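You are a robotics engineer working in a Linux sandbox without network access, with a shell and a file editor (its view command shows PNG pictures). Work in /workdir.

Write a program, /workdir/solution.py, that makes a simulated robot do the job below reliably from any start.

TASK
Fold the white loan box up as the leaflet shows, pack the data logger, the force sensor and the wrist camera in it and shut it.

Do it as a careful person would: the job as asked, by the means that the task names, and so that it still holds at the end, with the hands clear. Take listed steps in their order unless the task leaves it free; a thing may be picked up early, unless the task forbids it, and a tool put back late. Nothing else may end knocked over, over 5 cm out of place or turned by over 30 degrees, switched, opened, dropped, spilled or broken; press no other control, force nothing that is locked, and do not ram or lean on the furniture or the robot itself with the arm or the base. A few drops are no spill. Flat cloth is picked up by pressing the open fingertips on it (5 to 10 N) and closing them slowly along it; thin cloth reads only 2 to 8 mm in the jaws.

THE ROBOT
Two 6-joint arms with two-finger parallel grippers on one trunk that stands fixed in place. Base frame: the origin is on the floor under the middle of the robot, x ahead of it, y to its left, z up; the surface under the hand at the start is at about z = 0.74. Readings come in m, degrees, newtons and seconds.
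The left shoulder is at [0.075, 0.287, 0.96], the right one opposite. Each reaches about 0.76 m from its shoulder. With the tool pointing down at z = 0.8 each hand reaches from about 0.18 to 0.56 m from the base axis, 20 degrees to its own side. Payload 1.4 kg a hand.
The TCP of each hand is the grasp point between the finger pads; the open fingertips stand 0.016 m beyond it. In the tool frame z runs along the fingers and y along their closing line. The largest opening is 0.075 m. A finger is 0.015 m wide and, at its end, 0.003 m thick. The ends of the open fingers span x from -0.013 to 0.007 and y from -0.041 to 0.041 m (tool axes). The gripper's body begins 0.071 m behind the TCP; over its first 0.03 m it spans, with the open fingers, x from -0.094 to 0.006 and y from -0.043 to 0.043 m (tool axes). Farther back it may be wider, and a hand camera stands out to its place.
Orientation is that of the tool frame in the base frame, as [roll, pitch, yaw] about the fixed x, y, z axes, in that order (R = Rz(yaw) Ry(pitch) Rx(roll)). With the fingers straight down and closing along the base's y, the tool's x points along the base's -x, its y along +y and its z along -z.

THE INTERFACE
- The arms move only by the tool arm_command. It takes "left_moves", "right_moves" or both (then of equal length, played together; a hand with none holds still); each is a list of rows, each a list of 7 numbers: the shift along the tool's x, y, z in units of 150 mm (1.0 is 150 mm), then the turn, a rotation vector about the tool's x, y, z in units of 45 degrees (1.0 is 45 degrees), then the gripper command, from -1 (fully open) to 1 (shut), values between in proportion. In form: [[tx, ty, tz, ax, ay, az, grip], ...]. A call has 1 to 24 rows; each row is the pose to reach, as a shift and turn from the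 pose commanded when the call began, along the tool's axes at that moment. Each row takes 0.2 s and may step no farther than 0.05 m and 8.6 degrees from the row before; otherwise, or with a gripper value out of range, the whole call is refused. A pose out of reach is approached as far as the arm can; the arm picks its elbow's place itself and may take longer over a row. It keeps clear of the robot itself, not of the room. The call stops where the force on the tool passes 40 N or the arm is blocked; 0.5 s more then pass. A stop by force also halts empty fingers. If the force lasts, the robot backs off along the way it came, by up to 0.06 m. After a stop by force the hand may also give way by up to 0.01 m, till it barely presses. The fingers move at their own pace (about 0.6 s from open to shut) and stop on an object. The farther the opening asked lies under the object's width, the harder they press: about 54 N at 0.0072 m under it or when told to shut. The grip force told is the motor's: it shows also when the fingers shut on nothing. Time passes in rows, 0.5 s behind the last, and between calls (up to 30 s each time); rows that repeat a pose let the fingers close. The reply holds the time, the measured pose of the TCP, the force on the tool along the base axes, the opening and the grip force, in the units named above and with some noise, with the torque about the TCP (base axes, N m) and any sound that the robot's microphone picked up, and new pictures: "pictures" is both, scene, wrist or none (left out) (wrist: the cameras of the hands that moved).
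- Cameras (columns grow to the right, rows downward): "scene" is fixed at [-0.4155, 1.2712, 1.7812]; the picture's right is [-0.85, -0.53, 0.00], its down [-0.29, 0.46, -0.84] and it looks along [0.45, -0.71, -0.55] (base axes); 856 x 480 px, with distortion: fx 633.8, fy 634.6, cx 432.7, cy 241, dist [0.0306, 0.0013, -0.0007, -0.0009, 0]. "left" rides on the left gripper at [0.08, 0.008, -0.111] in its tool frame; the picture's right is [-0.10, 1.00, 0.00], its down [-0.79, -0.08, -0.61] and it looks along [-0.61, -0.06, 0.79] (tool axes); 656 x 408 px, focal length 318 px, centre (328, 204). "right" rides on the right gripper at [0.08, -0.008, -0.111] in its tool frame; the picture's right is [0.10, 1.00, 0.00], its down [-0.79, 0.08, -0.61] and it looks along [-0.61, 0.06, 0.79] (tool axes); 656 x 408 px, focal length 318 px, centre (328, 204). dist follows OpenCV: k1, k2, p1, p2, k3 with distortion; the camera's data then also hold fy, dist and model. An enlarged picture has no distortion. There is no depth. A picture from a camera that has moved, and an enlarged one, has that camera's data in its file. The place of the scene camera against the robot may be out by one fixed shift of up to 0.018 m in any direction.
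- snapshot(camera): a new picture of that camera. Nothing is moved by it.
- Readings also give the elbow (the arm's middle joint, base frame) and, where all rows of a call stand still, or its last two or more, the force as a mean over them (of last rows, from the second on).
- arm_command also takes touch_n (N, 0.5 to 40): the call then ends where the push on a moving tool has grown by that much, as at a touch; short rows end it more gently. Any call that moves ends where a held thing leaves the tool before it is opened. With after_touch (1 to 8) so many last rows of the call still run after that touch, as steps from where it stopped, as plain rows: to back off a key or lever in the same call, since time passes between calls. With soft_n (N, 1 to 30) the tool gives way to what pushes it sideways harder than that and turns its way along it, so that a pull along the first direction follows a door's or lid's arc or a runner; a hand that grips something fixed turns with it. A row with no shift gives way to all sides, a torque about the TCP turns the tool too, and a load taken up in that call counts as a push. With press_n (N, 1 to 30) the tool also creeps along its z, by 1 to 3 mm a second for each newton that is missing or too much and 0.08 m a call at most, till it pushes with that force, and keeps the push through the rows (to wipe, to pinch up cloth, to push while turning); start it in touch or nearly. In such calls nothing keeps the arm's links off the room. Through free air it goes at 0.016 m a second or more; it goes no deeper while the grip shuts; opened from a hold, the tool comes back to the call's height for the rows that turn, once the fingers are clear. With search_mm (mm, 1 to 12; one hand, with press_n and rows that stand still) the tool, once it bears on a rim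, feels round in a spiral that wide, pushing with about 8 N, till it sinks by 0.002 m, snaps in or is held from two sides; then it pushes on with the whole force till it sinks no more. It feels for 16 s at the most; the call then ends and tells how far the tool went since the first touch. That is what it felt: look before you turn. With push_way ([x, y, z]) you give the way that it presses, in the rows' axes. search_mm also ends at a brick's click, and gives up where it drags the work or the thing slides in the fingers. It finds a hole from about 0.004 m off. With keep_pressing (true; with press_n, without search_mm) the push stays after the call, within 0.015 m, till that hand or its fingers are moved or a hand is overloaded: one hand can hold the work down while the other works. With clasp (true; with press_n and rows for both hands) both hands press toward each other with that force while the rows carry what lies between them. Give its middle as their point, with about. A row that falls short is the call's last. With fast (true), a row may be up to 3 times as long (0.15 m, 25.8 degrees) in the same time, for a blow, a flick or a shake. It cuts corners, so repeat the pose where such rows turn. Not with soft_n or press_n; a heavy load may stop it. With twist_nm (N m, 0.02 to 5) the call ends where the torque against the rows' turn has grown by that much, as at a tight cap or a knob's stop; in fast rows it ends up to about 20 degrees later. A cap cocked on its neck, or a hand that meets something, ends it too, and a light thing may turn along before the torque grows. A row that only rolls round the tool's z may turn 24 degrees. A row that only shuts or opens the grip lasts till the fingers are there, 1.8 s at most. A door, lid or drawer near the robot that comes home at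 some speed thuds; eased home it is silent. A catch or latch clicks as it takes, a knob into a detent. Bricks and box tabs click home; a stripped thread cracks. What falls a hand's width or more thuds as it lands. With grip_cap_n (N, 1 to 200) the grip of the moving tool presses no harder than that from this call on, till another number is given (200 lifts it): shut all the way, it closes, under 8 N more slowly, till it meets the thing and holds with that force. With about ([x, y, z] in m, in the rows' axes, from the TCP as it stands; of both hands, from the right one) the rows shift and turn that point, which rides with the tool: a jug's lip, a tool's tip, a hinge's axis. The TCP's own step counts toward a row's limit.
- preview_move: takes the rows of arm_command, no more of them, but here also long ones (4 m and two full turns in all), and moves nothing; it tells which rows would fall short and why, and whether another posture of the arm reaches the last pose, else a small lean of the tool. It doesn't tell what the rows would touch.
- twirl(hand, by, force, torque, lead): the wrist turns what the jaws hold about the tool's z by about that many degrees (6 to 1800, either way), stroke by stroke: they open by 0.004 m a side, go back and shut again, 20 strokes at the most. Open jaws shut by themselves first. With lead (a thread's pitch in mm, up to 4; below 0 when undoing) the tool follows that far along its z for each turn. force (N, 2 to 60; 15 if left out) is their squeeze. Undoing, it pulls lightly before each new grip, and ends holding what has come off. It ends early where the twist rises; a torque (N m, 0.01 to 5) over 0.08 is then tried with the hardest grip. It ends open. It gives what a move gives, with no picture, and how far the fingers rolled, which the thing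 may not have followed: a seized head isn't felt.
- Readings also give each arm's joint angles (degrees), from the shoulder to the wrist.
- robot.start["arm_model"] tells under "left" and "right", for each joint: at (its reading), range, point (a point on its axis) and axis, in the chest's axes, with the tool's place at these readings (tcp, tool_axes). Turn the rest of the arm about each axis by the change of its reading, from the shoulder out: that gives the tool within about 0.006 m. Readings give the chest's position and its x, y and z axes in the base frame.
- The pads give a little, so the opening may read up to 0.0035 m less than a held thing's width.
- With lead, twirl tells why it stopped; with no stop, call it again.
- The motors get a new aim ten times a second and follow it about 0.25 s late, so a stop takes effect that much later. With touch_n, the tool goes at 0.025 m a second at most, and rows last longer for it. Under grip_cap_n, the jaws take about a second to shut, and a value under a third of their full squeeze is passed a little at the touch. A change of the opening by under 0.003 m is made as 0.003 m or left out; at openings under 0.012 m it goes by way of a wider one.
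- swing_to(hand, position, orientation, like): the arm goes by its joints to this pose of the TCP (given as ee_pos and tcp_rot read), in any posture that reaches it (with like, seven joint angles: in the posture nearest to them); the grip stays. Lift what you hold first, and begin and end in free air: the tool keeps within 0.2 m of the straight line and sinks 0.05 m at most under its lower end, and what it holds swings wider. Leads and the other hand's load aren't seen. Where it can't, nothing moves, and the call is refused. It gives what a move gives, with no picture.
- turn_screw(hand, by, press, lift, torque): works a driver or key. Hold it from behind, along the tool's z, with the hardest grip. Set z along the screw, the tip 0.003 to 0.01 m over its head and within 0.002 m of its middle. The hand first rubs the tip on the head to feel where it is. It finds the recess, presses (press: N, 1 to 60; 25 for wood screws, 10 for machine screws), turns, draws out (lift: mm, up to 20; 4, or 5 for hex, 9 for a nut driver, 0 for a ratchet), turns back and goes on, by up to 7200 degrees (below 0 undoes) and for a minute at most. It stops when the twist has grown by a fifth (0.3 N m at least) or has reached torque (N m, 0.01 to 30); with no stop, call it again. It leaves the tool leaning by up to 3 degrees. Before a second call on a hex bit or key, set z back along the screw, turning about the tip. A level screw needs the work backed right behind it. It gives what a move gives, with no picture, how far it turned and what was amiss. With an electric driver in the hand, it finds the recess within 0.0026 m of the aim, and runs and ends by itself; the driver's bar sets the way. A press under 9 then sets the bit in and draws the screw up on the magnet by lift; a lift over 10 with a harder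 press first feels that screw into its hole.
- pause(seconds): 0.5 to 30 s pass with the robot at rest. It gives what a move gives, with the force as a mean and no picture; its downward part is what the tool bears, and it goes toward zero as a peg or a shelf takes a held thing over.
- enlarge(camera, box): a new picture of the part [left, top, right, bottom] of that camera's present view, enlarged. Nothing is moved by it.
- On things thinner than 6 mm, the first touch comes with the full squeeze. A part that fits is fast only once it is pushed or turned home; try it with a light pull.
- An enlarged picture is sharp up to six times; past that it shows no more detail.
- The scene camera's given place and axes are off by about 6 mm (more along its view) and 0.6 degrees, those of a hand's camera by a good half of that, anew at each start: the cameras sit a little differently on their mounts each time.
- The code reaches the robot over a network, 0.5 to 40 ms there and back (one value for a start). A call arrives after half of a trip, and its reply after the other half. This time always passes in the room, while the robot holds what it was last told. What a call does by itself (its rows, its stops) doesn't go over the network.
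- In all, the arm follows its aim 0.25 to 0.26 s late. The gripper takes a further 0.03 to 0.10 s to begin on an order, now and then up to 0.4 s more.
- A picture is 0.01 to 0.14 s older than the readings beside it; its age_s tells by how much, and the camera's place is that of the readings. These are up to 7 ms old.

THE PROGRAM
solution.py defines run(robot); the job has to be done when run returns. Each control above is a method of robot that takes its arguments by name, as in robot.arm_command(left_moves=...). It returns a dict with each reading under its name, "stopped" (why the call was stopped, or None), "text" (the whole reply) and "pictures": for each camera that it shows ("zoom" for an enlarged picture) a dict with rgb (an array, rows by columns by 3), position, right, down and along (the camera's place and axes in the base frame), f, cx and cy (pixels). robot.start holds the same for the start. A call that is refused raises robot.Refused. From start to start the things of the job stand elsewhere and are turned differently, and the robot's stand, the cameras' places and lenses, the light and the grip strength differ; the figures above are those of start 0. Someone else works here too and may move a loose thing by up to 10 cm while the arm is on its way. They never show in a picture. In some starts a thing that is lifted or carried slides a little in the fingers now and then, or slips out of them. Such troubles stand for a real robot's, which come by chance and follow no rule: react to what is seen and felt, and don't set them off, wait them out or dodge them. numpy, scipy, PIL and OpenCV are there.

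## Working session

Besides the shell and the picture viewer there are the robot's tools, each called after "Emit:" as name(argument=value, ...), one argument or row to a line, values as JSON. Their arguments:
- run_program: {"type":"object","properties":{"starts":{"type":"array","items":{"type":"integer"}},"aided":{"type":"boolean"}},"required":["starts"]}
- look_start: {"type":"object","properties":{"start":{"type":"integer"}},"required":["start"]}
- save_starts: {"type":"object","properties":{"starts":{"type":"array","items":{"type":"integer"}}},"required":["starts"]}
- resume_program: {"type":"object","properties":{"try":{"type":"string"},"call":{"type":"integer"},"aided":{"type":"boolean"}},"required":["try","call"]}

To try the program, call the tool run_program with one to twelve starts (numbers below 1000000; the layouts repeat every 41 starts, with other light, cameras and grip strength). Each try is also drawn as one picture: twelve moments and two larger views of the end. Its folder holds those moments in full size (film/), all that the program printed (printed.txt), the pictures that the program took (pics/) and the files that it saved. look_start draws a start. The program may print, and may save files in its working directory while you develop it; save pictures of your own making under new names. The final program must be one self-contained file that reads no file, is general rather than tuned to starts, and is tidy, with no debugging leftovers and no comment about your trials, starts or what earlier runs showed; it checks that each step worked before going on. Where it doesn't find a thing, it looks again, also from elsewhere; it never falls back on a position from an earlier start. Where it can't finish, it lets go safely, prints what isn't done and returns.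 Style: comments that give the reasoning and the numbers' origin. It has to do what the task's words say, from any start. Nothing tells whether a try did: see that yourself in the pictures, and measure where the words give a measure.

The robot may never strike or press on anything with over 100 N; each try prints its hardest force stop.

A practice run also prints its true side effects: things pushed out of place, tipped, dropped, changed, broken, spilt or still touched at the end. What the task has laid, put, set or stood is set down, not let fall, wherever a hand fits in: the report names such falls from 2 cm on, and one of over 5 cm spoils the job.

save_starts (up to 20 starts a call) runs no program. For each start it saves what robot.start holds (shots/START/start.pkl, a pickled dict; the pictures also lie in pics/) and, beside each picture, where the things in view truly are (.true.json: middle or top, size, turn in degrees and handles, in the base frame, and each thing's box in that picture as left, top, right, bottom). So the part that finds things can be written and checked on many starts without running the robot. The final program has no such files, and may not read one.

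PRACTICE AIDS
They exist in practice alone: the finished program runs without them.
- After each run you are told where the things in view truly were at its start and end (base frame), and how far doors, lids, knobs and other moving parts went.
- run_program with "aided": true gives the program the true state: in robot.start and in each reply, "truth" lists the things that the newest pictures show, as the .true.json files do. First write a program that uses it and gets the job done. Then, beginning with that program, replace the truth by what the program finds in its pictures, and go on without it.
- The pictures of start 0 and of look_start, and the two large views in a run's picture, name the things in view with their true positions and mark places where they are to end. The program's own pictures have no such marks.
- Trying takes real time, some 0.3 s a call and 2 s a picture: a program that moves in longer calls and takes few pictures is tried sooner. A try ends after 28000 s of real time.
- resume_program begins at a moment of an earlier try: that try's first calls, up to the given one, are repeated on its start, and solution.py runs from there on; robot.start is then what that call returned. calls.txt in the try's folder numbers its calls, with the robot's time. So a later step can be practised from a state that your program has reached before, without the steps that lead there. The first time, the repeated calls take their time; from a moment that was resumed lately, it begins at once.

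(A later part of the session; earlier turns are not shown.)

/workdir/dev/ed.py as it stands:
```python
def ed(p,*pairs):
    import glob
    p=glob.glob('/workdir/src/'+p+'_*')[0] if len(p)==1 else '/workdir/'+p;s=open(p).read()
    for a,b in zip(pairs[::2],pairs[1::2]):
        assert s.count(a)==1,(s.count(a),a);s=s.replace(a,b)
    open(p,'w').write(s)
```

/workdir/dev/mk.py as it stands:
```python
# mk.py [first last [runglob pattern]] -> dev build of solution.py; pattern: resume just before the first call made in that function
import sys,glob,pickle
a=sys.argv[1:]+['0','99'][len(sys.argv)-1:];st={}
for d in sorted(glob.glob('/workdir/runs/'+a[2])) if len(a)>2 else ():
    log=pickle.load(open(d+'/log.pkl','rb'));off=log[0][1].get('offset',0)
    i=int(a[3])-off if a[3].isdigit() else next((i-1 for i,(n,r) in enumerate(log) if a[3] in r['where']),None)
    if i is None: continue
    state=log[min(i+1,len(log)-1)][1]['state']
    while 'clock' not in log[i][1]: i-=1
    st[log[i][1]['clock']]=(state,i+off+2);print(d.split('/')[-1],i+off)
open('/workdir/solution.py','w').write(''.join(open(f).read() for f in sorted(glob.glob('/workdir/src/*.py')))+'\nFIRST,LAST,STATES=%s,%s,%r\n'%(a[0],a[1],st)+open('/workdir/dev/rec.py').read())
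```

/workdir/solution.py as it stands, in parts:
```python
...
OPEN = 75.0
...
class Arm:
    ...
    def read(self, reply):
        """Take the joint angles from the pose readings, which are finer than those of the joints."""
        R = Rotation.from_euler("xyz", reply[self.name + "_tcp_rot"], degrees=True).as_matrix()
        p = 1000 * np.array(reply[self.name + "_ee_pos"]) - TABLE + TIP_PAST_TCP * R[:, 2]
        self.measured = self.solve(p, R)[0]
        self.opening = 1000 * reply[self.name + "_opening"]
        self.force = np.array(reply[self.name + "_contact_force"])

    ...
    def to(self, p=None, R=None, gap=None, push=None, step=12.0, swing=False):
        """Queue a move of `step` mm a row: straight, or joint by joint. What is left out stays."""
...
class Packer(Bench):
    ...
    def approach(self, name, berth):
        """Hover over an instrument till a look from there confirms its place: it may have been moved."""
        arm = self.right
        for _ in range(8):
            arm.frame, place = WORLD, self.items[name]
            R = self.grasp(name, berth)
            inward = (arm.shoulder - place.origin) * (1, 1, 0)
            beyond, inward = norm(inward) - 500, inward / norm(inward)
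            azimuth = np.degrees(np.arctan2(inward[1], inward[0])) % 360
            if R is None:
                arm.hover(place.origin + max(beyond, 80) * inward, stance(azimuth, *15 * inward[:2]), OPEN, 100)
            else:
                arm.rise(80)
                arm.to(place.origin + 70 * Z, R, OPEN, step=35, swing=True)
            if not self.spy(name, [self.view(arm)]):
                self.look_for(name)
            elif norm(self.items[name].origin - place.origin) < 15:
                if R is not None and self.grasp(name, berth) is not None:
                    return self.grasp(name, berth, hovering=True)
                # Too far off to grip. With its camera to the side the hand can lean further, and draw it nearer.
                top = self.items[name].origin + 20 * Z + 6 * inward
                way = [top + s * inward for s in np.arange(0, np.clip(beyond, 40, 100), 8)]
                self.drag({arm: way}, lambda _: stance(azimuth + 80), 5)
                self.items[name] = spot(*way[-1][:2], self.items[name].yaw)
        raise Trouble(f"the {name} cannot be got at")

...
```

```bash
cd /workdir && sed -n 1,330p src/i_fold.py
```

```text
# ---------------------------------------------------------------- folding

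# Card springs back. A crease that is held for some seconds keeps about half of its angle, and only one that
# is bent to its limit, near 140 degrees, stays at a right angle. So walls, ears and wings are overfolded.
SET_TIME = 7.0
SIDES, ENDS = {1: "far", -1: "near"}, {-1: "front", 1: "back"}
# The front wall's creases when it has sprung open again, and when it is rolled shut, which squares the sides.
CURLED = dict(front=50, top=50, inner=35)
ROLLED = {"front": 89, "top": 81, "inner": 98, "far side": 89, "near side": 89}
DONE = True  # what a step returns when it sees its work done; till then it is called again


class Folder(Packer):
    """The steps of the leaflet. Places are in the box's frame: u away from the robot, v toward the lid."""

    def usual_x(self):
        """Both hands reach every part of a box that lies here; it may hang over the table's edge a little."""
        return max(min(370, self.leaflet - 140), self.near_edge + 55)

    def overfold(self, outward, angle):
        """Roll the left hand, which grips an upright panel, inward about the panel's crease, and back."""
        arm, axis = self.left, np.cross(outward, Z)
        crease = arm.goal()[0] * (1, 1, 0) + CARD / 2 * Z
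        angle = arm.roll(crease, axis, angle, push=-2 * Z)
        self.wait(SET_TIME)
        if arm.opening < 0.8:
            raise Trouble("the card has slipped out of the jaws")
        arm.roll(crease, axis, -angle, push=0 * Z)

    def start_far_side(self):
        """Flat card gives no hold. So pin the far side, and tip the rest up by its near edge, on a pad's friction."""
        # The hand has to clear the trunk, and its finger to come down squarely on the table or clear of its edge.
        x = max(370, self.usual_x()) + 4 * min(self.setbacks, 3)
        if self.near_edge + 115 < x < self.near_edge + 174:
            x = self.near_edge + 174
        self.slide_box(x, 75, within=6)
        left, right = self.arms
        self.press(right, (112, -55, CARD), stance(270, -8, -35), 16)
        self.play()

        def at_edge(angle, out, up):
            """The outer finger's pad faces the cut edge; it leans only part of the way with the card."""
            lean, (c, s) = turn(Y, min(0.7 * angle - 6, 16)), cs(angle)
            edge = vec(SIDE, 42, up) + (2 * SIDE + WALL + out) * vec(-c, 0, s)
            return edge + lean @ X * OPEN / 2, lean @ stance(90, 0, 20)

        def bear(push):
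            left.accept()
            left.to(push=push)
            self.play()

        left.hover(*at_edge(0, 8, 0), OPEN, 60)
        left.to(*at_edge(0, 8, 10))
        self.play()
        left.to(*at_edge(0, 7, -2), step=4)
        self.play()
        bear(-8 * Z)
        for lift in (-2, 0, 2, 4, 6):  # ease off till the fingertip slides in to the edge
            height = left.tip()[2]
            bear(vec(4.5, 0, lift))
            if lift >= 0 and left.tip()[2] > height + 0.8:
                break
        bear(vec(1.5, 0, -12))  # and down past it again
        bear(vec(4, 0, -6))
        left.accept()
        found = left.tip() - at_edge(0, 0, 0)[0]

        def tip_to(angles, force):
            for angle in angles:
                left.to(*at_edge(angle, -found[0], found[2] + 1), push=turn(Y, angle) @ (force, 0, 0.7), step=40)

        self.folds["far side"] = 20
        tip_to((1, 3, *range(6, 55, 6)), 4.5)
        self.wait(SET_TIME)
        tip_to(range(47, 11, -7), 3.5)
        right.rise(60)  # held flat any longer, the crease would lose its bend again
        self.play()
        left.to(left.goal()[0] - 10 * X, push=0 * Z, step=4)

    def start_near_side(self):
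        """The far side is now a handle: with the near side pinned, tip the box about the near crease."""
        left, right = self.arms
        self.slide_box(max(380, self.near_edge + 152), 55, within=8)  # all of that side has to lie on the table
        self.press(right, (-104, -55, CARD), stance(265, 2, -30), 17)
        self.play()
        left.hover((90, 50), left.leaning(vec(90, 50, 75), stance(90, 0, 40)), 45, 75)
        left.to((90, 50, 32))
        self.grip(left, "far side", (SIDE, 50, 32))
        self.folds["near side"] = 20
        crease = left.goal()[0] * (1, 1, 0) + (-2 * SIDE, 0, CARD / 2)
        tipped = -left.roll(crease, Y, -60, push=-1.5 * Z)
        self.wait(SET_TIME)
        left.roll(crease, Y, tipped - 25, push=0 * Z)
        self.play()
        right.rise(60)
        self.play()
        left.roll(crease, Y, 25)
        self.release(left, 40, 80)

    def raise_side(self, way, angle):
        """Push the edge of a side that stands at `angle` inward with one open finger, then grip and overfold it."""
        left, right = self.arms
        outward, crease, name = way * X, vec(way * SIDE, 50, 0), SIDES[way] + " side"
        under = min(WALL * cs(angle)[1] - CARD, 24)  # how far the fingertip reaches below the edge
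        self.press(right, (-25 * way, -50, CARD), stance(230, -3, -32), 18)
        self.play()

        def at_edge(now, out=0):
            (c, s), done = cs(now), (now - angle) / (70 - angle)
            gap, lean = min(WALL * c + 25 + 2 * out, OPEN), turn(Y, 5 * way * (1 - done))
            edge = crease + (WALL * c + CARD / 2 * s + out) * outward + min(WALL * s - under - 2 * done, 29) * Z
            return edge - lean @ outward * gap / 2, lean @ stance(90, 0, 39 - 4 * way), gap

        left.hover(*at_edge(angle, 8), 75)
        left.to(*at_edge(angle, 8), step=8)
        self.play()
        left.to(*at_edge(angle), push=-4 * outward)
        self.brace(left)
        self.play()
        for now in np.linspace(angle, 70, 4)[1:]:
            left.to(*at_edge(now), step=6)
            self.insist(left, cs(now)[0] * Z - cs(now)[1] * outward, 8)
        self.grip(left, name, crease + min(WALL - under - 2, 32) * Z)
        left.to(push=0 * Z)
        right.rise(30)
        self.play()
        left.accept()
        right.hover((0, -200), stance(230, 0, -25), 0, 80)
        self.play()
        self.folds[name] = 52
        self.overfold(outward, 52)
        self.folds[name] = 82
        self.release(left, 40, 80)

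    def fold_side(self, way):
        name = SIDES[way] + " side"
        angle = self.locate(*({name: angle} for angle in (0, 20, 52, 82)))[name]
        if angle > 70:
            return DONE
        if angle < 35:
            (self.start_far_side if way > 0 else self.start_near_side)()
            if self.locate({name: 0})[name] < 10:
                raise Trouble(f"the {name} has stayed flat")
        x = min(self.box.origin[0], self.leaflet - 178) if way > 0 else self.usual_x() + 5
        return self.raise_side(way, np.clip(self.slide_box(x, 70)[name], 12, 60))

    def twist_ear(self, way, end, angle):
        """Grip an ear that stands within 30 degrees of `angle`, and overfold it about its upright crease."""
        arm = self.left if end > 0 else self.right
        name, spin, crease = f"{SIDES[way]} {ENDS[end]} ear", way * end, vec(way * 89, end * 78.3, 0)
        p = crease + vec(*45 * vec(*cs(90 * end + angle * spin)), 35)
        R = stance(180 + (angle - 90) * spin)
        arm.hover(p + 6 * way * X, arm.leaning(p + (6 * way, 0, 35), R), 70, 70)
        arm.to(p + 6 * way * X, R)
        self.grip(arm, name, p)
        self.folds[name] = 40
        angle += arm.roll(crease, spin * Z, 149 - angle)
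        self.wait(2 * SET_TIME)  # an ear that keeps under 85 degrees jams the wall that comes up behind it
        if arm.opening < 0.8:
            raise Trouble(f"the {name} has slipped out of the jaws")
        self.folds[name] = 87
        arm.roll(crease, spin * Z, 92 - angle)
        self.release(arm, 30, 75)

    def fold_ear(self, way, end):
        """The other hand holds the blank's other end down."""
        name, holder = f"{SIDES[way]} {ENDS[end]} ear", self.right if end > 0 else self.left
        if self.locate({name: 0}, {name: 40})[name] > 60:
            return DONE
        self.slide_box(self.usual_x() - 5, 45)
        self.press(holder, (0, -120 if end > 0 else 160, CARD), stance(180 + 50 * end, 0, -28 * end), 12)
        return self.twist_ear(way, end, 30)  # taken at 30 degrees already, it leaves a twist within the wrist's range

    def hold_far_side(self):
        """The hand leans out of the other one's way, with its inner finger 10 mm short of the back ear."""
        self.left.hover((92, 38), stance(90, 0, 35), 45, 80)
        self.left.to((92, 38, 22))
        self.grip(self.left, "far side", (88, 38, 22))

    def leave_far_side(self):
        self.release(self.left, 40, 0)
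        self.left.to(self.left.goal()[0] + (0, 30, 60))
        self.rest(self.left)
        self.play()

    def lead(self, place, lean, gap, push=(0, 0)):
        """Queue the right hand, leaning toward -v, so that its upper or leading fingertip comes to (v, z)."""
        self.right.to(vec(0, *(place - gap / 2 * vec(*cs(lean)))), turn(X, lean) @ stance(180, -10), gap,
                      vec(0, *push), step=8)

    def swing_front(self, angles, gap, force):
        """Turn front wall, top and inner wall as one, by a fingertip 16 mm from their end."""
        for angle in angles:
            c, s = cs(angle)
            self.lead(vec(-END - 88 * c - 4 * s, CARD / 2 + 88 * s - 4 * c), 55 - angle / 18,
                      np.interp(angle, (60, 90), (1, gap)), (force * s, force * c))
        self.brace(self.right)
        self.play()

    def raise_front(self):
        """Lift the box so that a finger fits under its front, and bend that up till it stays half raised."""
        left, right = self.arms
        p, R = left.goal()
        left.to(p + 45 * Z, turn(X, -4) @ R)
        self.play()
        right.hover((0, -215), turn(X, 55) @ stance(180, -10), 1, 50)
        right.to((0, -215, 10))
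        right.to((0, -163, 10))
        self.play()
        left.to(p, R, step=8)
        left.to(push=-14 * Z)
        self.play()
        self.folds["front"] = 50
        self.swing_front(range(15, 46, 5), 1, 3)
        self.swing_front(range(50, 96, 5), 1, 3)
        self.wait(SET_TIME)
        self.swing_front(range(85, 29, -5), 1, 0)
        right.to((0, -215, 60))

    def roll_front(self, curled):
        """One finger rolls the wall over the ears while the other keeps it upright."""
        right = self.right
        right.hover((0, -215), turn(X, 55) @ stance(180, -10), OPEN if curled else 1, 70)
        self.play()
        if curled:  # it has sprung open again: the upper finger passes over it
            self.lead(vec(-100, 90), 55, OPEN)
            self.lead(vec(-42, 97), 55, OPEN, (4, 0))
        else:
            self.swing_front(range(30, 91, 5), 55, 2)
        self.folds.update(CURLED)
        for angle in range(70 if curled else 10, 141, 10):
            (c, s), lean = cs(angle), np.interp(angle, (0, 70, 90, 135, 160), (50, 40, 30, 5, 0))
            place = vec(-END, 50.7) + 6.7 * vec(*cs(90 - angle / 2)) + 30 * vec(s, c) + 2.5 * vec(-c, s)
            # The outer finger closes in only once it is well below the wall's top.
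            gap = (place[0] + np.interp(angle, (70, 100), (96, 89))) / cs(lean)[0] if angle >= 70 else 60
            self.lead(place, lean, gap, (max(7 * c, 4), -8 * s))
            if angle % 30 == 0:
                self.brace(right)
                self.insist(right, vec(0, max(c, 0), -s) / norm((max(c, 0), s)), 14)

    def lock_front(self):
        """Squeeze the rolled wall shut, and get its tabs into their slots."""
        # The tabs jam on the base unless the squeeze comes low down, and the card gives way only slowly.
        right, gap = self.right, 28
        for height in (16, 13, 10, 10):
            right.to((0, gap / 2 - 85.5, height), stance(180, -10), gap, vec(0, 2, -9), step=4)
            self.wait(2)
            if right.tip()[2] > 38:
                raise Trouble("a finger has landed on top of the wall")
            right.to(push=0 * Z)
            self.brace(right)
            self.play()
            right.to((0, -78, height), gap=4)
            self.wait(3)
            if right.opening < 12:
                break
            gap = right.opening + 6
            right.to(gap=gap)
        else:
            raise Trouble("the inner wall does not go down")
        self.folds.update(ROLLED)
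        # The squeeze itself holds the inner wall up. So the outer finger lets go, and the inner one wipes it down.
        right.to(push=-6 * Y)
        for force in (5, 7, 9):
            self.brace(right)
            self.play()
            self.lead(vec(-73, height - 2), -6, 22, (-force - 1, -force))
            self.wait(1)
            if self.clicks >= 2:
                break
        right.to(push=0 * Z)
        self.brace(right)
        self.release(right, OPEN, 75)

    def fold_front(self):
        """Both tabs have to be heard clicking into their slots."""
        folds = self.locate(*(dict(front=angle, top=0, inner=0) for angle in (0, 25, 50)), CURLED,
                            dict(CURLED, inner=10), dict(CURLED, front=20))
        if folds["front"] < 72:
            self.clicks = 0
        elif self.clicks >= 2:
            return DONE
        self.slide_box(self.usual_x(), 60)
        self.hold_far_side()
        curl = folds["top"] + folds["inner"]
        if folds["front"] < 35 and curl < 40:
            self.raise_front()
            return self.leave_far_side()
        self.left.to(push=-14 * Z)
        if folds["front"] < 72:
            self.roll_front(curl > 40)
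        else:
            self.right.hover((0, -72), stance(180, -10), 28, 70)
        self.lock_front()
        self.leave_far_side()
        return self.press_front()

    def press_front(self):
        """A push on the wall's top drives its tabs home."""
        self.press(self.right, (0, -76, 52), stance(260, 0, -5), 24)
        self.play()

    def hold_front(self, lean):
        """Take the box by its double front wall, which reads 8.5 mm in the jaws."""
        self.right.hover((0, -78), stance(180, lean), 40, 75)
        self.right.to((0, -78, 18), step=8)
        self.grip(self.right, "front wall", width=(6, 13))

    def home(self):
        """Where the box is packed and shut, wholly on the table."""
        return spot(max(self.usual_x() + 5, self.near_edge + 110), 20)

    def settle(self, *shapes):
        """Like locate, but a box that has strayed from home is taken back there by its front wall."""
        folds = self.locate(*shapes)
        if norm(self.box.origin - self.home().origin) < 45 and abs(self.box.yaw) < 10:
            return folds
        self.hold_front(0)
        (p, R), self.box = self.right.goal(), self.home()
        self.work_in(self.box)
        self.right.to(p + 4 * Z, R, step=8)
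        self.release(self.right, 40, 75)
        return self.locate(*shapes)

    def pinch_up(self, name, place, box_at, tilt, crease, R, lean):
        """The right hand tilts the box till a flat panel points up, into the left hand's jaws. As both come
        down again the panel stays upright, and so is folded. The box ends at `place`; box_at(angle) is its
        frame on the way, as seen from there."""
```

```bash
cd /workdir && sed -n 331,600p src/i_fold.py
```

```text
        left, right = self.arms
        p, held = right.goal()
        self.box = place
        self.work_in(place)
        outward = vec(*PANELS[name][1], 0) / norm(PANELS[name][1])
        axis = np.cross(Z, outward)
        for angle in np.linspace(6, tilt, int(tilt / 6)):  # high enough for the drooping lid to pass the table's edge
            right.to(box_at(angle).world(p) + 20 * Z, box_at(angle).R @ held, step=20)
        right.to(box_at(tilt).world(p), step=8)
        jaws = Frame(box_at(tilt).world(crease), turn(axis, lean))
        left.to(jaws.world(55 * Z) + 15 * Z, jaws.R @ R, OPEN, step=35, swing=True)
        self.play()
        # The right wrist sags under the box, as its readings tell, and the lid by some 3 mm more.
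        sag = place.local(Frame(*right.pose(right.measured)).world(Frame(p, held).local(crease))) - jaws.origin - 3 * Z
        jaws.origin += sag
        left.to(jaws.world(55 * Z))
        left.to(jaws.world(12 * outward + 18 * Z))
        try:
            self.grip(left, name, jaws.world(18 * Z))
            for part in np.linspace(1, 0, 12)[1:]:
                upright = turn(axis, part * lean)
                right.to(box_at(part * tilt).world(p), box_at(part * tilt).R @ held, step=40)
                left.to(box_at(part * tilt).world(crease) + part ** 2 * sag + 23 * upright @ Z, upright @ R, step=40)
        except Trouble:  # the box is put down in any case
            self.release(left, OPEN, 200)
            right.to(p, held)
            self.play()
            raise
        left.to(push=-3 * Z)
        self.release(right, 40, 75)
        self.play()
        left.accept()

    def fold_wing(self, way):
        # Leaning away from the robot costs reach, so the two wings differ in how the tilt is shared out.
        hand_lean, lowest, tilt, lean = (8, 90, 55, 0) if way > 0 else (-28, 124, 40, 15)
        name = SIDES[way] + " wing"
        if self.locate({name: 0}, {name: 45})[name] > 68:
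            return DONE
        self.hold_front(hand_lean)
        self.pinch_up(name, spot(max(self.usual_x() - 11 + 11 * way, 346), -15 + 25 * way),
                      lambda a: Frame(vec(a / 2, 0, lowest * cs(a)[1] + min(a, 8)), turn(Y, -way * a)),
                      tilt, vec(way * WING, 222, CARD / 2), stance(90, 0, 34), lean)
        self.folds[name] = 45
        self.overfold(way * X, 58)
        self.folds[name] = 86
        # A grip taken in the air may sit so deep that a fingertip blocks the crease: once more, at a known height.
        self.release(self.left, 30, 27)
        self.grip(self.left, name)
        self.overfold(way * X, 58)
        return self.release(self.left, 40, 80)

    def fold_flap(self):
        """The flap is left to spring back some way: that is what will keep it tight against the front wall."""
        self.locate({"flap": 0})
        if self.folds.get("flap"):
            return DONE
        foot = vec(0, -83, 0)
        self.hold_front(0)
        self.pinch_up("flap", self.home(), lambda a: Frame(foot - turn(X, a) @ foot + min(a, 6) * Z, turn(X, a)),
                      25, vec(-35, 282, CARD / 2), stance(180, -20), 35)
        self.overfold(Y, 15)
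        self.folds["flap"] = 56
        return self.release(self.left, 60, 80)

    def behind_lid(self, slope, along):
        """(v, z) on the lid's outside, when it has turned by `slope`. The back wall takes 77 % of that turn."""
        hinge = vec(END, CARD / 2) + WALL * vec(*cs(min(90, 0.77 * slope)))
        return hinge + along * vec(*cs(slope)) + CARD * vec(*cs(slope - 90))

    def push_lid(self, slopes, force=None, behind=0, hold=0):
        """Queue the left hand's way: one finger turns the lid, and late on the other keeps the back wall up."""
        for slope in slopes:
            place = self.behind_lid(slope, np.interp(slope, (55, 110), (125, 58)))
            span = np.interp(slope, (80, 120), (1, OPEN)) * vec(*cs(-58)) if slope <= 120 else vec(85, 36) - place
            gap, lean = min(norm(span), OPEN), np.degrees(np.arctan2(span[1], span[0]))
            push = (force or np.interp(slope, (20, 110), (0.5, 3))) * vec(0, *cs(slope + 90)) - hold * Y
            self.left.to(vec(0, *(place + gap / 2 * span / norm(span))) + behind * Y,
                         turn(X, lean) @ stance(180, np.interp(slope, (20, 120), (-28, -10))), gap, push, step=14)

    def lift_lid(self, start):
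        """With the front wall held, bring a finger under the lid and raise it till the back wall stands."""
        for slopes in np.array_split(np.arange(start, 126, 5), 3):
            self.push_lid(slopes)
            self.brace(self.left)
            self.play()

    def push_wall(self, angles, force):
        """Turn the back wall by a fingertip 11 mm from its top."""
        for angle in angles:
            c, s = cs(angle)
            self.left.to((0, END + 38 * c + CARD * s, 38 * s), push=force * vec(0, -s, c), step=8)
        self.brace(self.left)
        self.play()

    def stand_back_wall(self):
        """The flat lid is the lever for this. A bent one would only bend further, but lets a finger reach the wall."""
        left, right = self.arms
        folds = self.settle(*(dict(back=back, lid=lid) for back, lid in ((0, 0), (20, 10), (10, 45), (45, 45))))
        if folds["back"] > 30:
            return DONE
        bent = folds["lid"] > 28
        self.hold_front(0)
        p, R = right.goal()
        right.to(p + 5 * Z, turn(X, 8) @ R)  # lifts the lid's end, so that a finger fits under it
        left.to((0, 350, 90), turn(X, -58) @ stance(180, -32), 0, step=35, swing=True)
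        left.to((0, 350, 15))
        left.to((0, 120 if bent else 255, 15), turn(X, -58) @ stance(180, -20 if bent else -32))
        self.play()
        right.to(p, R)
        right.to(push=-8 * Z)
        self.play()
        if bent:
            self.push_wall(range(25, 91, 5), 7)
        else:
            self.lift_lid(10)
        jammed = left.tip()[1] > left.goal()[0][1] + 11
        self.folds.update(back=10 if jammed else 45, lid=42 if jammed or bent else 12)
        self.wait(0.5 if jammed else SET_TIME)
        if bent:
            self.push_wall(range(85, 34, -5), 0)
        else:
            self.push_lid(range(115, 34, -5), 0.1)
        self.brace(left)
        left.to(left.goal()[0] * (1, 0, 1) + 320 * Y, step=25)
        self.play()
        self.release(right, 40, 75)
        return self.refold_back_ears() if jammed else None

    def refold_back_ears(self):
        """The back wall catches under an ear that has come open a little."""
        self.settle(dict(back=15, lid=45))
        self.press(self.right, (0, -68, 51), stance(180, 0, -50), 12)
        self.left.to((0, 80, 180), stance(180, -15, 10), step=35, swing=True)  # over the lid
        self.play()
        for way in SIDES:
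            self.twist_ear(way, 1, 80)

    def shut(self):
        left, right = self.arms
        folds = self.settle(*(dict(back=back, lid=lid, flap=60) for back, lid in ((50, 15), (52, 35), (52, 52))))
        turned = folds["back"] + folds["lid"]
        if turned > 176:
            return DONE
        self.press_front()
        self.press(right, (0, -68, 51), stance(180, 0, -50), 10)
        left.to((0, 330, 80), turn(X, -58) @ stance(180, -28), 0, step=35, swing=True)
        self.play()
        if turned < 80:
            self.lift_lid(30)
            self.push_lid(range(130, 146, 5))
        else:  # a lid that was down before has kept its bend, and the lower finger would land on it
            self.push_lid([121], 0.1, behind=110)
            self.push_lid(range(121, 147, 5), 5)
            self.brace(left)
        self.push_lid([150])
        self.play()
        right.rise(58)
        right.to((0, -125, 62))
        right.to((0, -125, 148), step=20)

        def on_flap(slope, fold, out=2):
            """A point halfway down the flap's outside, so that the flap's end gets into the box before the finger."""
            return vec(0, *(vec(END, 50.7) + LID * vec(*cs(slope)) + 20 * vec(*cs(slope + fold))
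                            + out * vec(*cs(slope + fold - 90))))

        right.to(on_flap(148, 53, 20))
        right.to(on_flap(148, 53), step=5)
        self.play()
        # Lid and finger give way, so the flap has to be aimed at 132 degrees to clear the wall at about 110.
        # That takes more force than the table's friction bears, so the left hand holds against it.
        force = 5 if turned < 80 else 6  # a flap that has missed the box once has lost some of its bend
        for slope, fold in np.linspace((148, 53), (152.5, 132), 7):
            right.to(on_flap(slope, fold), push=-force * vec(0, *cs(slope)), step=5)
        self.push_lid([151], 3.5, hold=force - 3)
        self.play()
        for slope, fold in np.linspace((156, 131), (168, 124), 5):
            right.to(on_flap(slope, fold), step=20)
            self.push_lid([slope + 2], 4.5, hold=force - 2.5)
        self.play()
        if left.tip()[2] > left.goal()[0][2] + 12:
            raise Trouble("the lid is caught on a wall")
        self.push_lid([172], 6, hold=force - 3.5)
        self.play()
        self.push_lid([172], 6)
        right.to(push=0 * Z)
        right.to(right.goal()[0] + (0, -30, 3), step=6)
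        self.play()
        self.push_lid([176, 180], 6)
        self.wait(SET_TIME)
        left.to(push=0 * Z)
        left.to(left.goal()[0] + (0, 15, 10))
        left.to(left.goal()[0] + (0, 80, 60), step=25)
        self.folds.update(back=90, lid=90, flap=90)
        return self.wait(3)

    def let_go(self):
        """After trouble: take the strain off, put back what is held, open the jaws and get clear."""
        self.work_in(WORLD)
        for arm in self.arms:
            self.regain(arm)
        for arm in self.arms:
            try:
                if arm is self.right and arm.gap == 0 and arm.opening > 30 and self.taken_from:
                    arm.hover(*self.taken_from, 0, 75)
                    arm.to(self.taken_from[0], step=5)
                self.release(arm, min(arm.opening + 30, OPEN), 80)
                if abs(arm.goal()[0][1] - 50) < 250:
                    arm.to(arm.goal()[0] + 60 * arm.side * Y, step=20)
                self.rest(arm)
                self.play()
            except Trouble as trouble:
                print(f"While letting go: {trouble}")
                arm.lost = True
            if arm.lost:
                self.regain(arm)

    def refine(self):
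        self.slide_box(min(self.usual_x(), self.leaflet - 165), 75)
        self.survey(LOW_VIEWS)


def once(action):
    """A step for an action that checks its own result."""
    return lambda: action() or DONE


def steps(job):
    return [("find the box", once(job.find_blank)), ("look over the table", once(job.map_table)),
            ("make room", once(job.clear_room)), ("lay the box straight", once(job.refine)),
            *[("fold the sides", partial(job.fold_side, way)) for way in SIDES],
            *[("fold the ears", partial(job.fold_ear, way, end)) for end in ENDS for way in SIDES],
            ("roll the front wall", job.fold_front),
            *[("fold the wings", partial(job.fold_wing, way)) for way in (-1, 1)],
            ("fold the flap", job.fold_flap), ("stand the back wall up", job.stand_back_wall),
            ("pack the instruments", once(job.pack)), ("shut the box", job.shut)]


def work(job, todo):
    for arm in job.arms:
        job.regain(arm)
    for index, (what, step) in enumerate(todo):
        job.setbacks = 0
        for _ in range(10):
            try:
                if step():
                    break
            except Trouble as trouble:
                print(f"Could not {what}: {trouble}")
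                job.setbacks += 1
                job.let_go()
        else:
            job.let_go()
            print("Not done: " + ", ".join(dict.fromkeys(what for what, _ in todo[index:])))
            return
    print("The box is folded, packed and shut.")


def run(robot):
    job = Folder(robot)
    work(job, steps(job))
```

```bash
cd /workdir && python3 - <<'EOF'
exec(open('/workdir/dev/ed.py').read())
ed('h',"arm.to(place.origin + 70 * Z, R, OPEN, step=35, swing=True)",
       "arm.to(place.origin + 70 * Z, R, OPEN, step=18, swing=True)  # faster, a stretched arm goes on swaying")
EOF
awk 'length>120 {print FILENAME": "FNR}' src/*.py; python3 dev/mk.py && python3 -m py_compile solution.py && echo ok; cat dev/t24.py
```

```text
ok
# where the right finger bears on the flap (along, normal) at each stage
import sys,re,glob,pickle,numpy as np
exec(open('/workdir/dev/lib.py').read())
for d in sorted(sum((glob.glob('/workdir/runs/'+g) for g in sys.argv[1:]),[])):
    try: log=pickle.load(open(d+'/log.pkl','rb'))
    except Exception: continue
    T={};out=[];seen=False;A=arms();v0=None
    for i,(n,r) in enumerate(log):
        T.update({t['name'].replace('white loan box','').strip():t for t in r.get('truth',[])})
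        g={''.join(w[0] for w in n.split()):v['now'] for n,v in T.items() if 'now' in v}
        w=r['where']
        if 'shut' in w and w[-1]=='lift_lid': seen=True;out=[] if len(out)<3 else out
        elif seen and w[-1]=='shut' and len(out)<5:
            b=spot(*r['state']['box']);u=lambda a:vec(*cs(a));a=A[1];a.calibrate(np.array(r['state']['arms'][1][0]));a.frame=b;a.read(r)
            v=b.local(np.array(T['']['centre'])*1000)[1];v0=v if v0 is None else v0
            s=g['bw']+g['l'];h=vec(81.5,1.5)+49.1*u(g['bw'])+151.4*u(s);f=a.tip()[1:]-(v-v0,0)-h
            out.append('%3.0f/%3.0f r%3.0f n%3.0f (%3.0f %2.0f)'%(s,g['lf'],f@u(s+g['lf']),f@u(s+g['lf']-90),*(h+42*u(s+g['lf']))))
    if out: print(d.split('/')[-1][:13].ljust(13),' | '.join([out[1][:17],out[2][:17]]+out[3:5]))
```

Emit:
run_program(
  starts=[194,300,148,167,200,208],
  aided=true,
)

```text
start 194: the program ran to its end; ended at 1066 s after 555 calls; force stops 0; side effects: none; picture: runs/090_start194/film.png
truly, at the start (base frame, m): white loan box middle [0.411, 0.214, 0.741], turned 22.0 degrees; data logger middle [0.627, -0.164, 0.75], turned 148.0 degrees; white loan box inside top [0.411, 0.216, 0.743], turned 22.0 degrees; force sensor middle [0.533, -0.114, 0.75], turned -113.0 degrees; wrist camera middle [0.426, -0.144, 0.75], turned -116.0 degrees; white loan box left side middle [0.309, 0.172, 0.741], turned to 0.0 degrees (shut 90.0, open 0.0); white loan box left front ear middle [0.35, 0.073, 0.741], turned to -0.0 degrees (shut 90.0, open 0.0); white loan box front wall middle [0.452, 0.116, 0.741], turned to -0.0 degrees (shut 90.0, open 0.0); white loan box wall top middle [0.463, 0.09, 0.741], turned to -0.0 degrees (shut 90.0, open 0.0); white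 loan box left back ear middle [0.268, 0.27, 0.741], turned to 0.0 degrees (shut 90.0, open 0.0); white loan box back wall middle [0.371, 0.313, 0.741], turned to -0.0 degrees (shut 90.0, open 0.0); white loan box inner wall middle [0.473, 0.065, 0.741], turned to -0.0 degrees (shut 90.0, open 0.0); white loan box right side middle [0.514, 0.257, 0.741], turned to -0.0 degrees (shut 90.0, open 0.0); white loan box right front ear middle [0.555, 0.158, 0.741], turned to -0.0 degrees (shut 90.0, open 0.0); white loan box right back ear middle [0.474, 0.355, 0.741], turned to 0.0 degrees (shut 90.0, open 0.0); white loan box left lid wing middle [0.238, 0.37, 0.741], turned to 0.0 degrees (shut 90.0, open 0.0)
truly, at the end (base frame, m): white loan box wall top middle [0.38, -0.054, 0.791], turned to 85.0 degrees (shut 90.0, open 0.0); white loan box front wall middle [0.38, -0.057, 0.766], turned to 89.4 degrees (shut 90.0, open 0.0); white loan box inner wall middle [0.38, -0.05, 0.767], turned to 94.1 degrees (shut 90.0, open 0.0); white loan box lid flap middle [0.38, -0.046, 0.77], turned to 87.2 degrees (shut 90.0, open 0.0); white loan box lid middle [0.375, 0.031, 0.79], turned to 92.4 degrees (shut 90.0, open 0.0); white loan box left lid wing middle [0.293, 0.023, 0.771], turned to 87.7 degrees (shut 90.0, open 0.0); white loan box left side middle [0.289, 0.019, 0.766], turned to 89.2 degrees (shut 90.0, open 0.0); white loan box back wall middle [0.371, 0.107, 0.766], turned to 87.7 degrees (shut 90.0, open 0.0); white loan box right side middle [0.462, 0.029, 0.766], turned to 89.2 degrees (shut 90.0, open 0.0)
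truly, parts that move: white loan box left side turns from 90 (shut) to 0 (open) degrees: 0 at the start, -0.2 to 137.9 on the way, 89.2 at the end; white loan box left front ear turns from 90 (shut) to 0 (open) degrees: -0 at the start, -4.8 to 149.9 on the way, 89.6 at the end; white loan box front wall turns from 90 (shut) to 0 (open) degrees: -0 at the start, -3.9 to 90.6 on the way, 89.4 at the end; white loan box wall top turns from 90 (shut) to 0 (open) degrees: -0 at the start, -0.1 to 96.2 on the way, 85 at the end; white loan box left back ear turns from 90 (shut) to 0 (open) degrees: 0 at the start, -5 to 148.7 on the way, 89.8 at the end; white loan box back wall turns from 90 (shut) to 0 (open) degrees: -0 at the start, -4.8 to 90.5 on the way, 87.7 at the end; white loan box inner wall turns from 90 (shut) to 0 (open) degrees: -0 at the start, -0 to 108.6 on the way, 94.1 at the end; white loan box right side turns from 90 (shut) to 0 (open) degrees: -0 at the start, -0 to 139.8 on the way, 89.2 at the end
Could not pack the instruments: the wrist camera is not in the jaws, which read 0.0 mm
The box is folded, packed and shut.

start 300: the program ran to its end; ended at 1115 s after 567 calls; force stops 0; side effects: none; picture: runs/090_start300/film.png
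truly, at the start (base frame, m): white loan box middle [0.467, 0.077, 0.741], turned -30.0 degrees; data logger middle [0.575, -0.201, 0.75], turned 58.0 degrees; white loan box inside top [0.468, 0.078, 0.743], turned -30.0 degrees; force sensor middle [0.459, -0.167, 0.75], turned 18.0 degrees; wrist camera middle [0.487, -0.296, 0.75], turned -9.0 degrees; white loan box left front ear middle [0.317, 0.04, 0.741], turned to -0.0 degrees (shut 90.0, open 0.0); white loan box left side middle [0.371, 0.133, 0.741], turned to 0.0 degrees (shut 90.0, open 0.0); white loan box front wall middle [0.413, -0.015, 0.741], turned to -0.0 degrees (shut 90.0, open 0.0); white loan box wall top middle [0.399, -0.039, 0.741], turned to -0.0 degrees (shut 90.0, open 0.0); white loan box left back ear middle [0.425, 0.224, 0.741], turned to 0.0 degrees (shut 90.0, open 0.0); white loan box inner wall middle [0.385, -0.063, 0.741], turned to 0.0 degrees (shut 90.0, open 0.0); white loan box back wall middle [0.521, 0.168, 0.741], turned to -0.0 degrees (shut 90.0, open 0.0); white loan box right front ear middle [0.508, -0.072, 0.741], turned to -0.0 degrees (shut 90.0, open 0.0); white loan box right side middle [0.563, 0.02, 0.741], turned to 0.0 degrees (shut 90.0, open 0.0); white loan box left lid wing middle [0.487, 0.309, 0.741], turned to 0.0 degrees (shut 90.0, open 0.0); white loan box right back ear middle [0.616, 0.112, 0.741], turned to 0.0 degrees (shut 90.0, open 0.0)
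truly, at the end (base frame, m): white loan box wall top middle [0.421, -0.065, 0.791], turned to 84.6 degrees (shut 90.0, open 0.0); white loan box front wall middle [0.42, -0.068, 0.766], turned to 89.4 degrees (shut 90.0, open 0.0); white loan box inner wall middle [0.421, -0.061, 0.767], turned to 94.5 degrees (shut 90.0, open 0.0); white loan box left side middle [0.34, 0.02, 0.766], turned to 89.7 degrees (shut 90.0, open 0.0); white loan box left lid wing middle [0.345, 0.024, 0.768], turned to 90.6 degrees (shut 90.0, open 0.0); white loan box lid middle [0.427, 0.02, 0.787], turned to 94.9 degrees (shut 90.0, open 0.0); white loan box back wall middle [0.433, 0.096, 0.766], turned to 87.6 degrees (shut 90.0, open 0.0); white loan box right side middle [0.513, 0.007, 0.766], turned to 89.7 degrees (shut 90.0, open 0.0)
truly, parts that move: white loan box left front ear turns from 90 (shut) to 0 (open) degrees: -0 at the start, -6.1 to 149.3 on the way, 89.6 at the end; white loan box left side turns from 90 (shut) to 0 (open) degrees: 0 at the start, -0.7 to 138.8 on the way, 89.7 at the end; white loan box front wall turns from 90 (shut) to 0 (open) degrees: -0 at the start, -2.1 to 90.6 on the way, 89.4 at the end; white loan box wall top turns from 90 (shut) to 0 (open) degrees: -0 at the start, -0 to 95.5 on the way, 84.6 at the end; white loan box left back ear turns from 90 (shut) to 0 (open) degrees: 0 at the start, -6.3 to 149.3 on the way, 89.6 at the end; white loan box inner wall turns from 90 (shut) to 0 (open) degrees: 0 at the start, 0 to 109.1 on the way, 94.5 at the end; white loan box back wall turns from 90 (shut) to 0 (open) degrees: -0 at the start, -5.7 to 90.5 on the way, 87.6 at the end; white loan box right front ear turns from 90 (shut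) to 0 (open) degrees: -0 at the start, -6.1 to 148.4 on the way, 89.6 at the end
The box is folded, packed and shut.

start 148: the program ran to its end; ended at 1028 s after 544 calls; force stops 0; side effects: none; picture: runs/090_start148/film.png
truly, at the start (base frame, m): white loan box middle [0.433, 0.086, 0.741], turned -6.0 degrees; data logger middle [0.582, -0.123, 0.75], turned -73.0 degrees; white loan box inside top [0.434, 0.088, 0.743], turned -6.0 degrees; force sensor middle [0.45, -0.206, 0.75], turned 50.0 degrees; wrist camera middle [0.452, -0.338, 0.75], turned 171.0 degrees; white loan box left side middle [0.323, 0.098, 0.741], turned to 0.0 degrees (shut 90.0, open 0.0); white loan box left back ear middle [0.334, 0.203, 0.741], turned to 0.0 degrees (shut 90.0, open 0.0); white loan box left front ear middle [0.312, -0.009, 0.741], turned to -0.0 degrees (shut 90.0, open 0.0); white loan box back wall middle [0.445, 0.192, 0.741], turned to -0.0 degrees (shut 90.0, open 0.0); white loan box front wall middle [0.422, -0.02, 0.741], turned to -0.0 degrees (shut 90.0, open 0.0); white loan box inner wall middle [0.416, -0.075, 0.741], turned to 0.0 degrees (shut 90.0, open 0.0); white loan box wall top middle [0.419, -0.047, 0.741], turned to -0.0 degrees (shut 90.0, open 0.0); white loan box left lid wing middle [0.356, 0.306, 0.741], turned to 0.0 degrees (shut 90.0, open 0.0); white loan box right side middle [0.544, 0.074, 0.741], turned to 0.0 degrees (shut 90.0, open 0.0); white loan box lid middle [0.456, 0.292, 0.741], turned to 0.0 degrees (shut 90.0, open 0.0); white loan box right back ear middle [0.555, 0.179, 0.741], turned to 0.0 degrees (shut 90.0, open 0.0)
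truly, at the end (base frame, m): white loan box wall top middle [0.378, -0.067, 0.791], turned to 85.9 degrees (shut 90.0, open 0.0); white loan box front wall middle [0.378, -0.07, 0.766], turned to 89.4 degrees (shut 90.0, open 0.0); white loan box inner wall middle [0.379, -0.063, 0.767], turned to 93.2 degrees (shut 90.0, open 0.0); white loan box lid flap middle [0.379, -0.058, 0.767], turned to 86.1 degrees (shut 90.0, open 0.0); white loan box lid middle [0.38, 0.019, 0.789], turned to 93.6 degrees (shut 90.0, open 0.0); white loan box left side middle [0.293, 0.013, 0.766], turned to 89.4 degrees (shut 90.0, open 0.0); white loan box left lid wing middle [0.297, 0.017, 0.77], turned to 87.8 degrees (shut 90.0, open 0.0); white loan box back wall middle [0.381, 0.094, 0.766], turned to 87.5 degrees (shut 90.0, open 0.0); white loan box right side middle [0.466, 0.01, 0.766], turned to 89.4 degrees (shut 90.0, open 0.0)
truly, parts that move: white loan box left side turns from 90 (shut) to 0 (open) degrees: 0 at the start, 0 to 139.7 on the way, 89.4 at the end; white loan box left back ear turns from 90 (shut) to 0 (open) degrees: 0 at the start, -7.6 to 149 on the way, 89.4 at the end; white loan box left front ear turns from 90 (shut) to 0 (open) degrees: -0 at the start, -7.4 to 150 on the way, 89.6 at the end; white loan box back wall turns from 90 (shut) to 0 (open) degrees: -0 at the start, -4.8 to 90.5 on the way, 87.5 at the end; white loan box front wall turns from 90 (shut) to 0 (open) degrees: -0 at the start, -4.8 to 90.7 on the way, 89.4 at the end; white loan box inner wall turns from 90 (shut) to 0 (open) degrees: 0 at the start, 0 to 110.4 on the way, 93.2 at the end; white loan box wall top turns from 90 (shut) to 0 (open) degrees: -0 at the start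, -0 to 97.1 on the way, 85.9 at the end; white loan box left lid wing turns from 90 (shut) to 0 (open) degrees: 0 at the start, 0 to 147.6 on the way, 87.8 at the end
The box is folded, packed and shut.

start 167: the program ran to its end; ended at 1067 s after 556 calls; force stops 0; side effects: none; picture: runs/090_start167/film.png
truly, at the start (base frame, m): white loan box middle [0.526, 0.044, 0.741], turned 28.0 degrees; data logger middle [0.763, -0.241, 0.75], turned -121.0 degrees; white loan box inside top [0.525, 0.045, 0.743], turned 28.0 degrees; force sensor middle [0.64, -0.189, 0.75], turned -62.0 degrees; wrist camera middle [0.544, -0.261, 0.75], turned 53.0 degrees; white loan box left front ear middle [0.478, -0.103, 0.741], turned to -0.0 degrees (shut 90.0, open 0.0); white loan box left back ear middle [0.378, 0.085, 0.741], turned to 0.0 degrees (shut 90.0, open 0.0); white loan box left lid wing middle [0.338, 0.182, 0.741], turned to 0.0 degrees (shut 90.0, open 0.0); white loan box left side middle [0.428, -0.009, 0.741], turned to 0.0 degrees (shut 90.0, open 0.0); white loan box back wall middle [0.476, 0.137, 0.741], turned to -0.0 degrees (shut 90.0, open 0.0); white loan box lid middle [0.428, 0.227, 0.741], turned to 0.0 degrees (shut 90.0, open 0.0); white loan box inner wall middle [0.602, -0.099, 0.741], turned to 0.0 degrees (shut 90.0, open 0.0); white loan box wall top middle [0.589, -0.075, 0.741], turned to -0.0 degrees (shut 90.0, open 0.0); white loan box front wall middle [0.576, -0.05, 0.741], turned to -0.0 degrees (shut 90.0, open 0.0); white loan box lid flap middle [0.383, 0.312, 0.741], turned to 0.0 degrees (shut 90.0, open 0.0); white loan box right lid wing middle [0.516, 0.277, 0.741], turned to 0.0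 degrees (shut 90.0, open 0.0)
truly, at the end (base frame, m): white loan box wall top middle [0.426, -0.064, 0.791], turned to 85.5 degrees (shut 90.0, open 0.0); white loan box front wall middle [0.426, -0.067, 0.766], turned to 89.4 degrees (shut 90.0, open 0.0); white loan box inner wall middle [0.426, -0.06, 0.767], turned to 93.7 degrees (shut 90.0, open 0.0); white loan box left side middle [0.339, 0.014, 0.766], turned to 89.5 degrees (shut 90.0, open 0.0); white loan box left lid wing middle [0.343, 0.019, 0.769], turned to 87.8 degrees (shut 90.0, open 0.0); white loan box lid middle [0.425, 0.022, 0.788], turned to 94.3 degrees (shut 90.0, open 0.0); white loan box back wall middle [0.424, 0.098, 0.766], turned to 87.5 degrees (shut 90.0, open 0.0); white loan box right side middle [0.512, 0.016, 0.766], turned to 89.5 degrees (shut 90.0, open 0.0)
truly, parts that move: white loan box left front ear turns from 90 (shut) to 0 (open) degrees: -0 at the start, -5.4 to 149.1 on the way, 89.6 at the end; white loan box left back ear turns from 90 (shut) to 0 (open) degrees: 0 at the start, -5.6 to 149.2 on the way, 89.6 at the end; white loan box left lid wing turns from 90 (shut) to 0 (open) degrees: 0 at the start, 0 to 150.4 on the way, 87.8 at the end; white loan box left side turns from 90 (shut) to 0 (open) degrees: 0 at the start, -0.2 to 138.3 on the way, 89.5 at the end; white loan box back wall turns from 90 (shut) to 0 (open) degrees: -0 at the start, -4.3 to 90.5 on the way, 87.5 at the end; white loan box lid turns from 90 (shut) to 0 (open) degrees: 0 at the start, -2.5 to 94.3 on the way, 94.3 at the end; white loan box inner wall turns from 90 (shut) to 0 (open) degrees: 0 at the start, 0 to 108.4 on the way, 93.7 at the end; white loan box wall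 top turns from 90 (shut) to 0 (open) degrees: -0 at the start, -0 to 96.9 on the way, 85.5 at the end
The box is folded, packed and shut.

start 200: the program ran to its end; ended at 1019 s after 522 calls; force stops 0; side effects: none; picture: runs/090_start200/film.png
truly, at the start (base frame, m): white loan box middle [0.417, 0.155, 0.741], turned -10.0 degrees; data logger middle [0.532, -0.22, 0.75], turned -4.0 degrees; white loan box inside top [0.417, 0.157, 0.743], turned -10.0 degrees; force sensor middle [0.535, -0.119, 0.75], turned 171.0 degrees; wrist camera middle [0.375, -0.161, 0.75], turned 135.0 degrees; white loan box left front ear middle [0.29, 0.067, 0.741], turned to -0.0 degrees (shut 90.0, open 0.0); white loan box left side middle [0.307, 0.173, 0.741], turned to 0.0 degrees (shut 90.0, open 0.0); white loan box front wall middle [0.399, 0.05, 0.741], turned to -0.0 degrees (shut 90.0, open 0.0); white loan box wall top middle [0.395, 0.023, 0.741], turned to -0.0 degrees (shut 90.0, open 0.0); white loan box inner wall middle [0.39, -0.004, 0.741], turned to 0.0 degrees (shut 90.0, open 0.0); white loan box left back ear middle [0.325, 0.278, 0.741], turned to 0.0 degrees (shut 90.0, open 0.0); white loan box back wall middle [0.435, 0.26, 0.741], turned to -0.0 degrees (shut 90.0, open 0.0); white loan box right front ear middle [0.508, 0.03, 0.741], turned to -0.0 degrees (shut 90.0, open 0.0); white loan box right side middle [0.527, 0.136, 0.741], turned to 0.0 degrees (shut 90.0, open 0.0); white loan box left lid wing middle [0.353, 0.379, 0.741], turned to 0.0 degrees (shut 90.0, open 0.0); white loan box right back ear middle [0.544, 0.241, 0.741], turned to 0.0 degrees (shut 90.0, open 0.0)
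truly, at the end (base frame, m): white loan box wall top middle [0.382, -0.065, 0.791], turned to 86.2 degrees (shut 90.0, open 0.0); white loan box front wall middle [0.382, -0.068, 0.766], turned to 89.4 degrees (shut 90.0, open 0.0); white loan box inner wall middle [0.382, -0.061, 0.767], turned to 93.0 degrees (shut 90.0, open 0.0); white loan box lid flap middle [0.382, -0.056, 0.769], turned to 86.6 degrees (shut 90.0, open 0.0); white loan box lid middle [0.381, 0.021, 0.79], turned to 93.1 degrees (shut 90.0, open 0.0); white loan box left side middle [0.294, 0.013, 0.766], turned to 89.3 degrees (shut 90.0, open 0.0); white loan box left lid wing middle [0.298, 0.017, 0.771], turned to 87.8 degrees (shut 90.0, open 0.0); white loan box back wall middle [0.38, 0.097, 0.766], turned to 87.4 degrees (shut 90.0, open 0.0); white loan box right side middle [0.467, 0.015, 0.766], turned to 89.8 degrees (shut 90.0, open 0.0)
truly, parts that move: white loan box left front ear turns from 90 (shut) to 0 (open) degrees: -0 at the start, -5.3 to 149.5 on the way, 89.6 at the end; white loan box left side turns from 90 (shut) to 0 (open) degrees: 0 at the start, 0 to 138.3 on the way, 89.3 at the end; white loan box front wall turns from 90 (shut) to 0 (open) degrees: -0 at the start, -3.8 to 90.6 on the way, 89.4 at the end; white loan box wall top turns from 90 (shut) to 0 (open) degrees: -0 at the start, -0 to 97.4 on the way, 86.2 at the end; white loan box inner wall turns from 90 (shut) to 0 (open) degrees: 0 at the start, 0 to 108.8 on the way, 93 at the end; white loan box left back ear turns from 90 (shut) to 0 (open) degrees: 0 at the start, -5.5 to 149 on the way, 89.4 at the end; white loan box back wall turns from 90 (shut) to 0 (open) degrees: -0 at the start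, -4 to 90.5 on the way, 87.4 at the end; white loan box right front ear turns from 90 (shut) to 0 (open) degrees: -0 at the start, -9 to 148.2 on the way, 89.6 at the end
The box is folded, packed and shut.

start 208: the program ran to its end; ended at 1144 s after 609 calls; force stops 0; side effects: none; picture: runs/090_start208/film.png
truly, at the start (base frame, m): white loan box middle [0.526, 0.044, 0.741], turned 28.0 degrees; data logger middle [0.763, -0.241, 0.75], turned -121.0 degrees; white loan box inside top [0.525, 0.045, 0.743], turned 28.0 degrees; force sensor middle [0.64, -0.189, 0.75], turned -62.0 degrees; wrist camera middle [0.544, -0.261, 0.75], turned 53.0 degrees; white loan box left back ear middle [0.378, 0.085, 0.741], turned to 0.0 degrees (shut 90.0, open 0.0); white loan box left lid wing middle [0.338, 0.182, 0.741], turned to 0.0 degrees (shut 90.0, open 0.0); white loan box left side middle [0.428, -0.009, 0.741], turned to 0.0 degrees (shut 90.0, open 0.0); white loan box back wall middle [0.476, 0.137, 0.741], turned to -0.0 degrees (shut 90.0, open 0.0); white loan box lid middle [0.428, 0.227, 0.741], turned to 0.0 degrees (shut 90.0, open 0.0); white loan box lid flap middle [0.383, 0.312, 0.741], turned to 0.0 degrees (shut 90.0, open 0.0); white loan box left front ear middle [0.478, -0.103, 0.741], turned to -0.0 degrees (shut 90.0, open 0.0); white loan box right back ear middle [0.574, 0.189, 0.741], turned to 0.0 degrees (shut 90.0, open 0.0); white loan box right lid wing middle [0.516, 0.277, 0.741], turned to 0.0 degrees (shut 90.0, open 0.0); white loan box front wall middle [0.576, -0.05, 0.741], turned to -0.0 degrees (shut 90.0, open 0.0); white loan box right side middle [0.624, 0.096, 0.741], turned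 to 0.0 degrees (shut 90.0, open 0.0)
truly, at the end (base frame, m): white loan box wall top middle [0.425, -0.06, 0.791], turned to 86.7 degrees (shut 90.0, open 0.0); white loan box front wall middle [0.425, -0.063, 0.766], turned to 89.4 degrees (shut 90.0, open 0.0); white loan box inner wall middle [0.425, -0.056, 0.767], turned to 92.5 degrees (shut 90.0, open 0.0); white loan box left side middle [0.336, 0.016, 0.766], turned to 89.6 degrees (shut 90.0, open 0.0); white loan box left lid wing middle [0.339, 0.02, 0.768], turned to 87.9 degrees (shut 90.0, open 0.0); white loan box lid middle [0.422, 0.026, 0.787], turned to 94.9 degrees (shut 90.0, open 0.0); white loan box back wall middle [0.419, 0.101, 0.766], turned to 87.6 degrees (shut 90.0, open 0.0); white loan box right side middle [0.509, 0.022, 0.766], turned to 89.7 degrees (shut 90.0, open 0.0)
truly, parts that move: white loan box left back ear turns from 90 (shut) to 0 (open) degrees: 0 at the start, -6.7 to 149.5 on the way, 89.6 at the end; white loan box left lid wing turns from 90 (shut) to 0 (open) degrees: 0 at the start, 0 to 150.4 on the way, 87.9 at the end; white loan box left side turns from 90 (shut) to 0 (open) degrees: 0 at the start, -0.1 to 139 on the way, 89.6 at the end; white loan box back wall turns from 90 (shut) to 0 (open) degrees: -0 at the start, -2.4 to 90.5 on the way, 87.6 at the end; white loan box lid turns from 90 (shut) to 0 (open) degrees: 0 at the start, -0.7 to 94.9 on the way, 94.9 at the end; white loan box lid flap turns from 90 (shut) to 0 (open) degrees: 0 at the start, 0 to 102.7 on the way, 84.8 at the end; white loan box left front ear turns from 90 (shut) to 0 (open) degrees: -0 at the start, -6.5 to 149.6 on the way, 89.6 at the end; white loan box right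 back ear turns from 90 (shut) to 0 (open) degrees: 0 at the start, -7 to 148.3 on the way, 89.4 at the end
Could not fold the wings: the far wing is not in the jaws, which read 0.0 mm
Could not pack the instruments: the wrist camera is not in the jaws, which read 0.0 mm
The box is folded, packed and shut.
```

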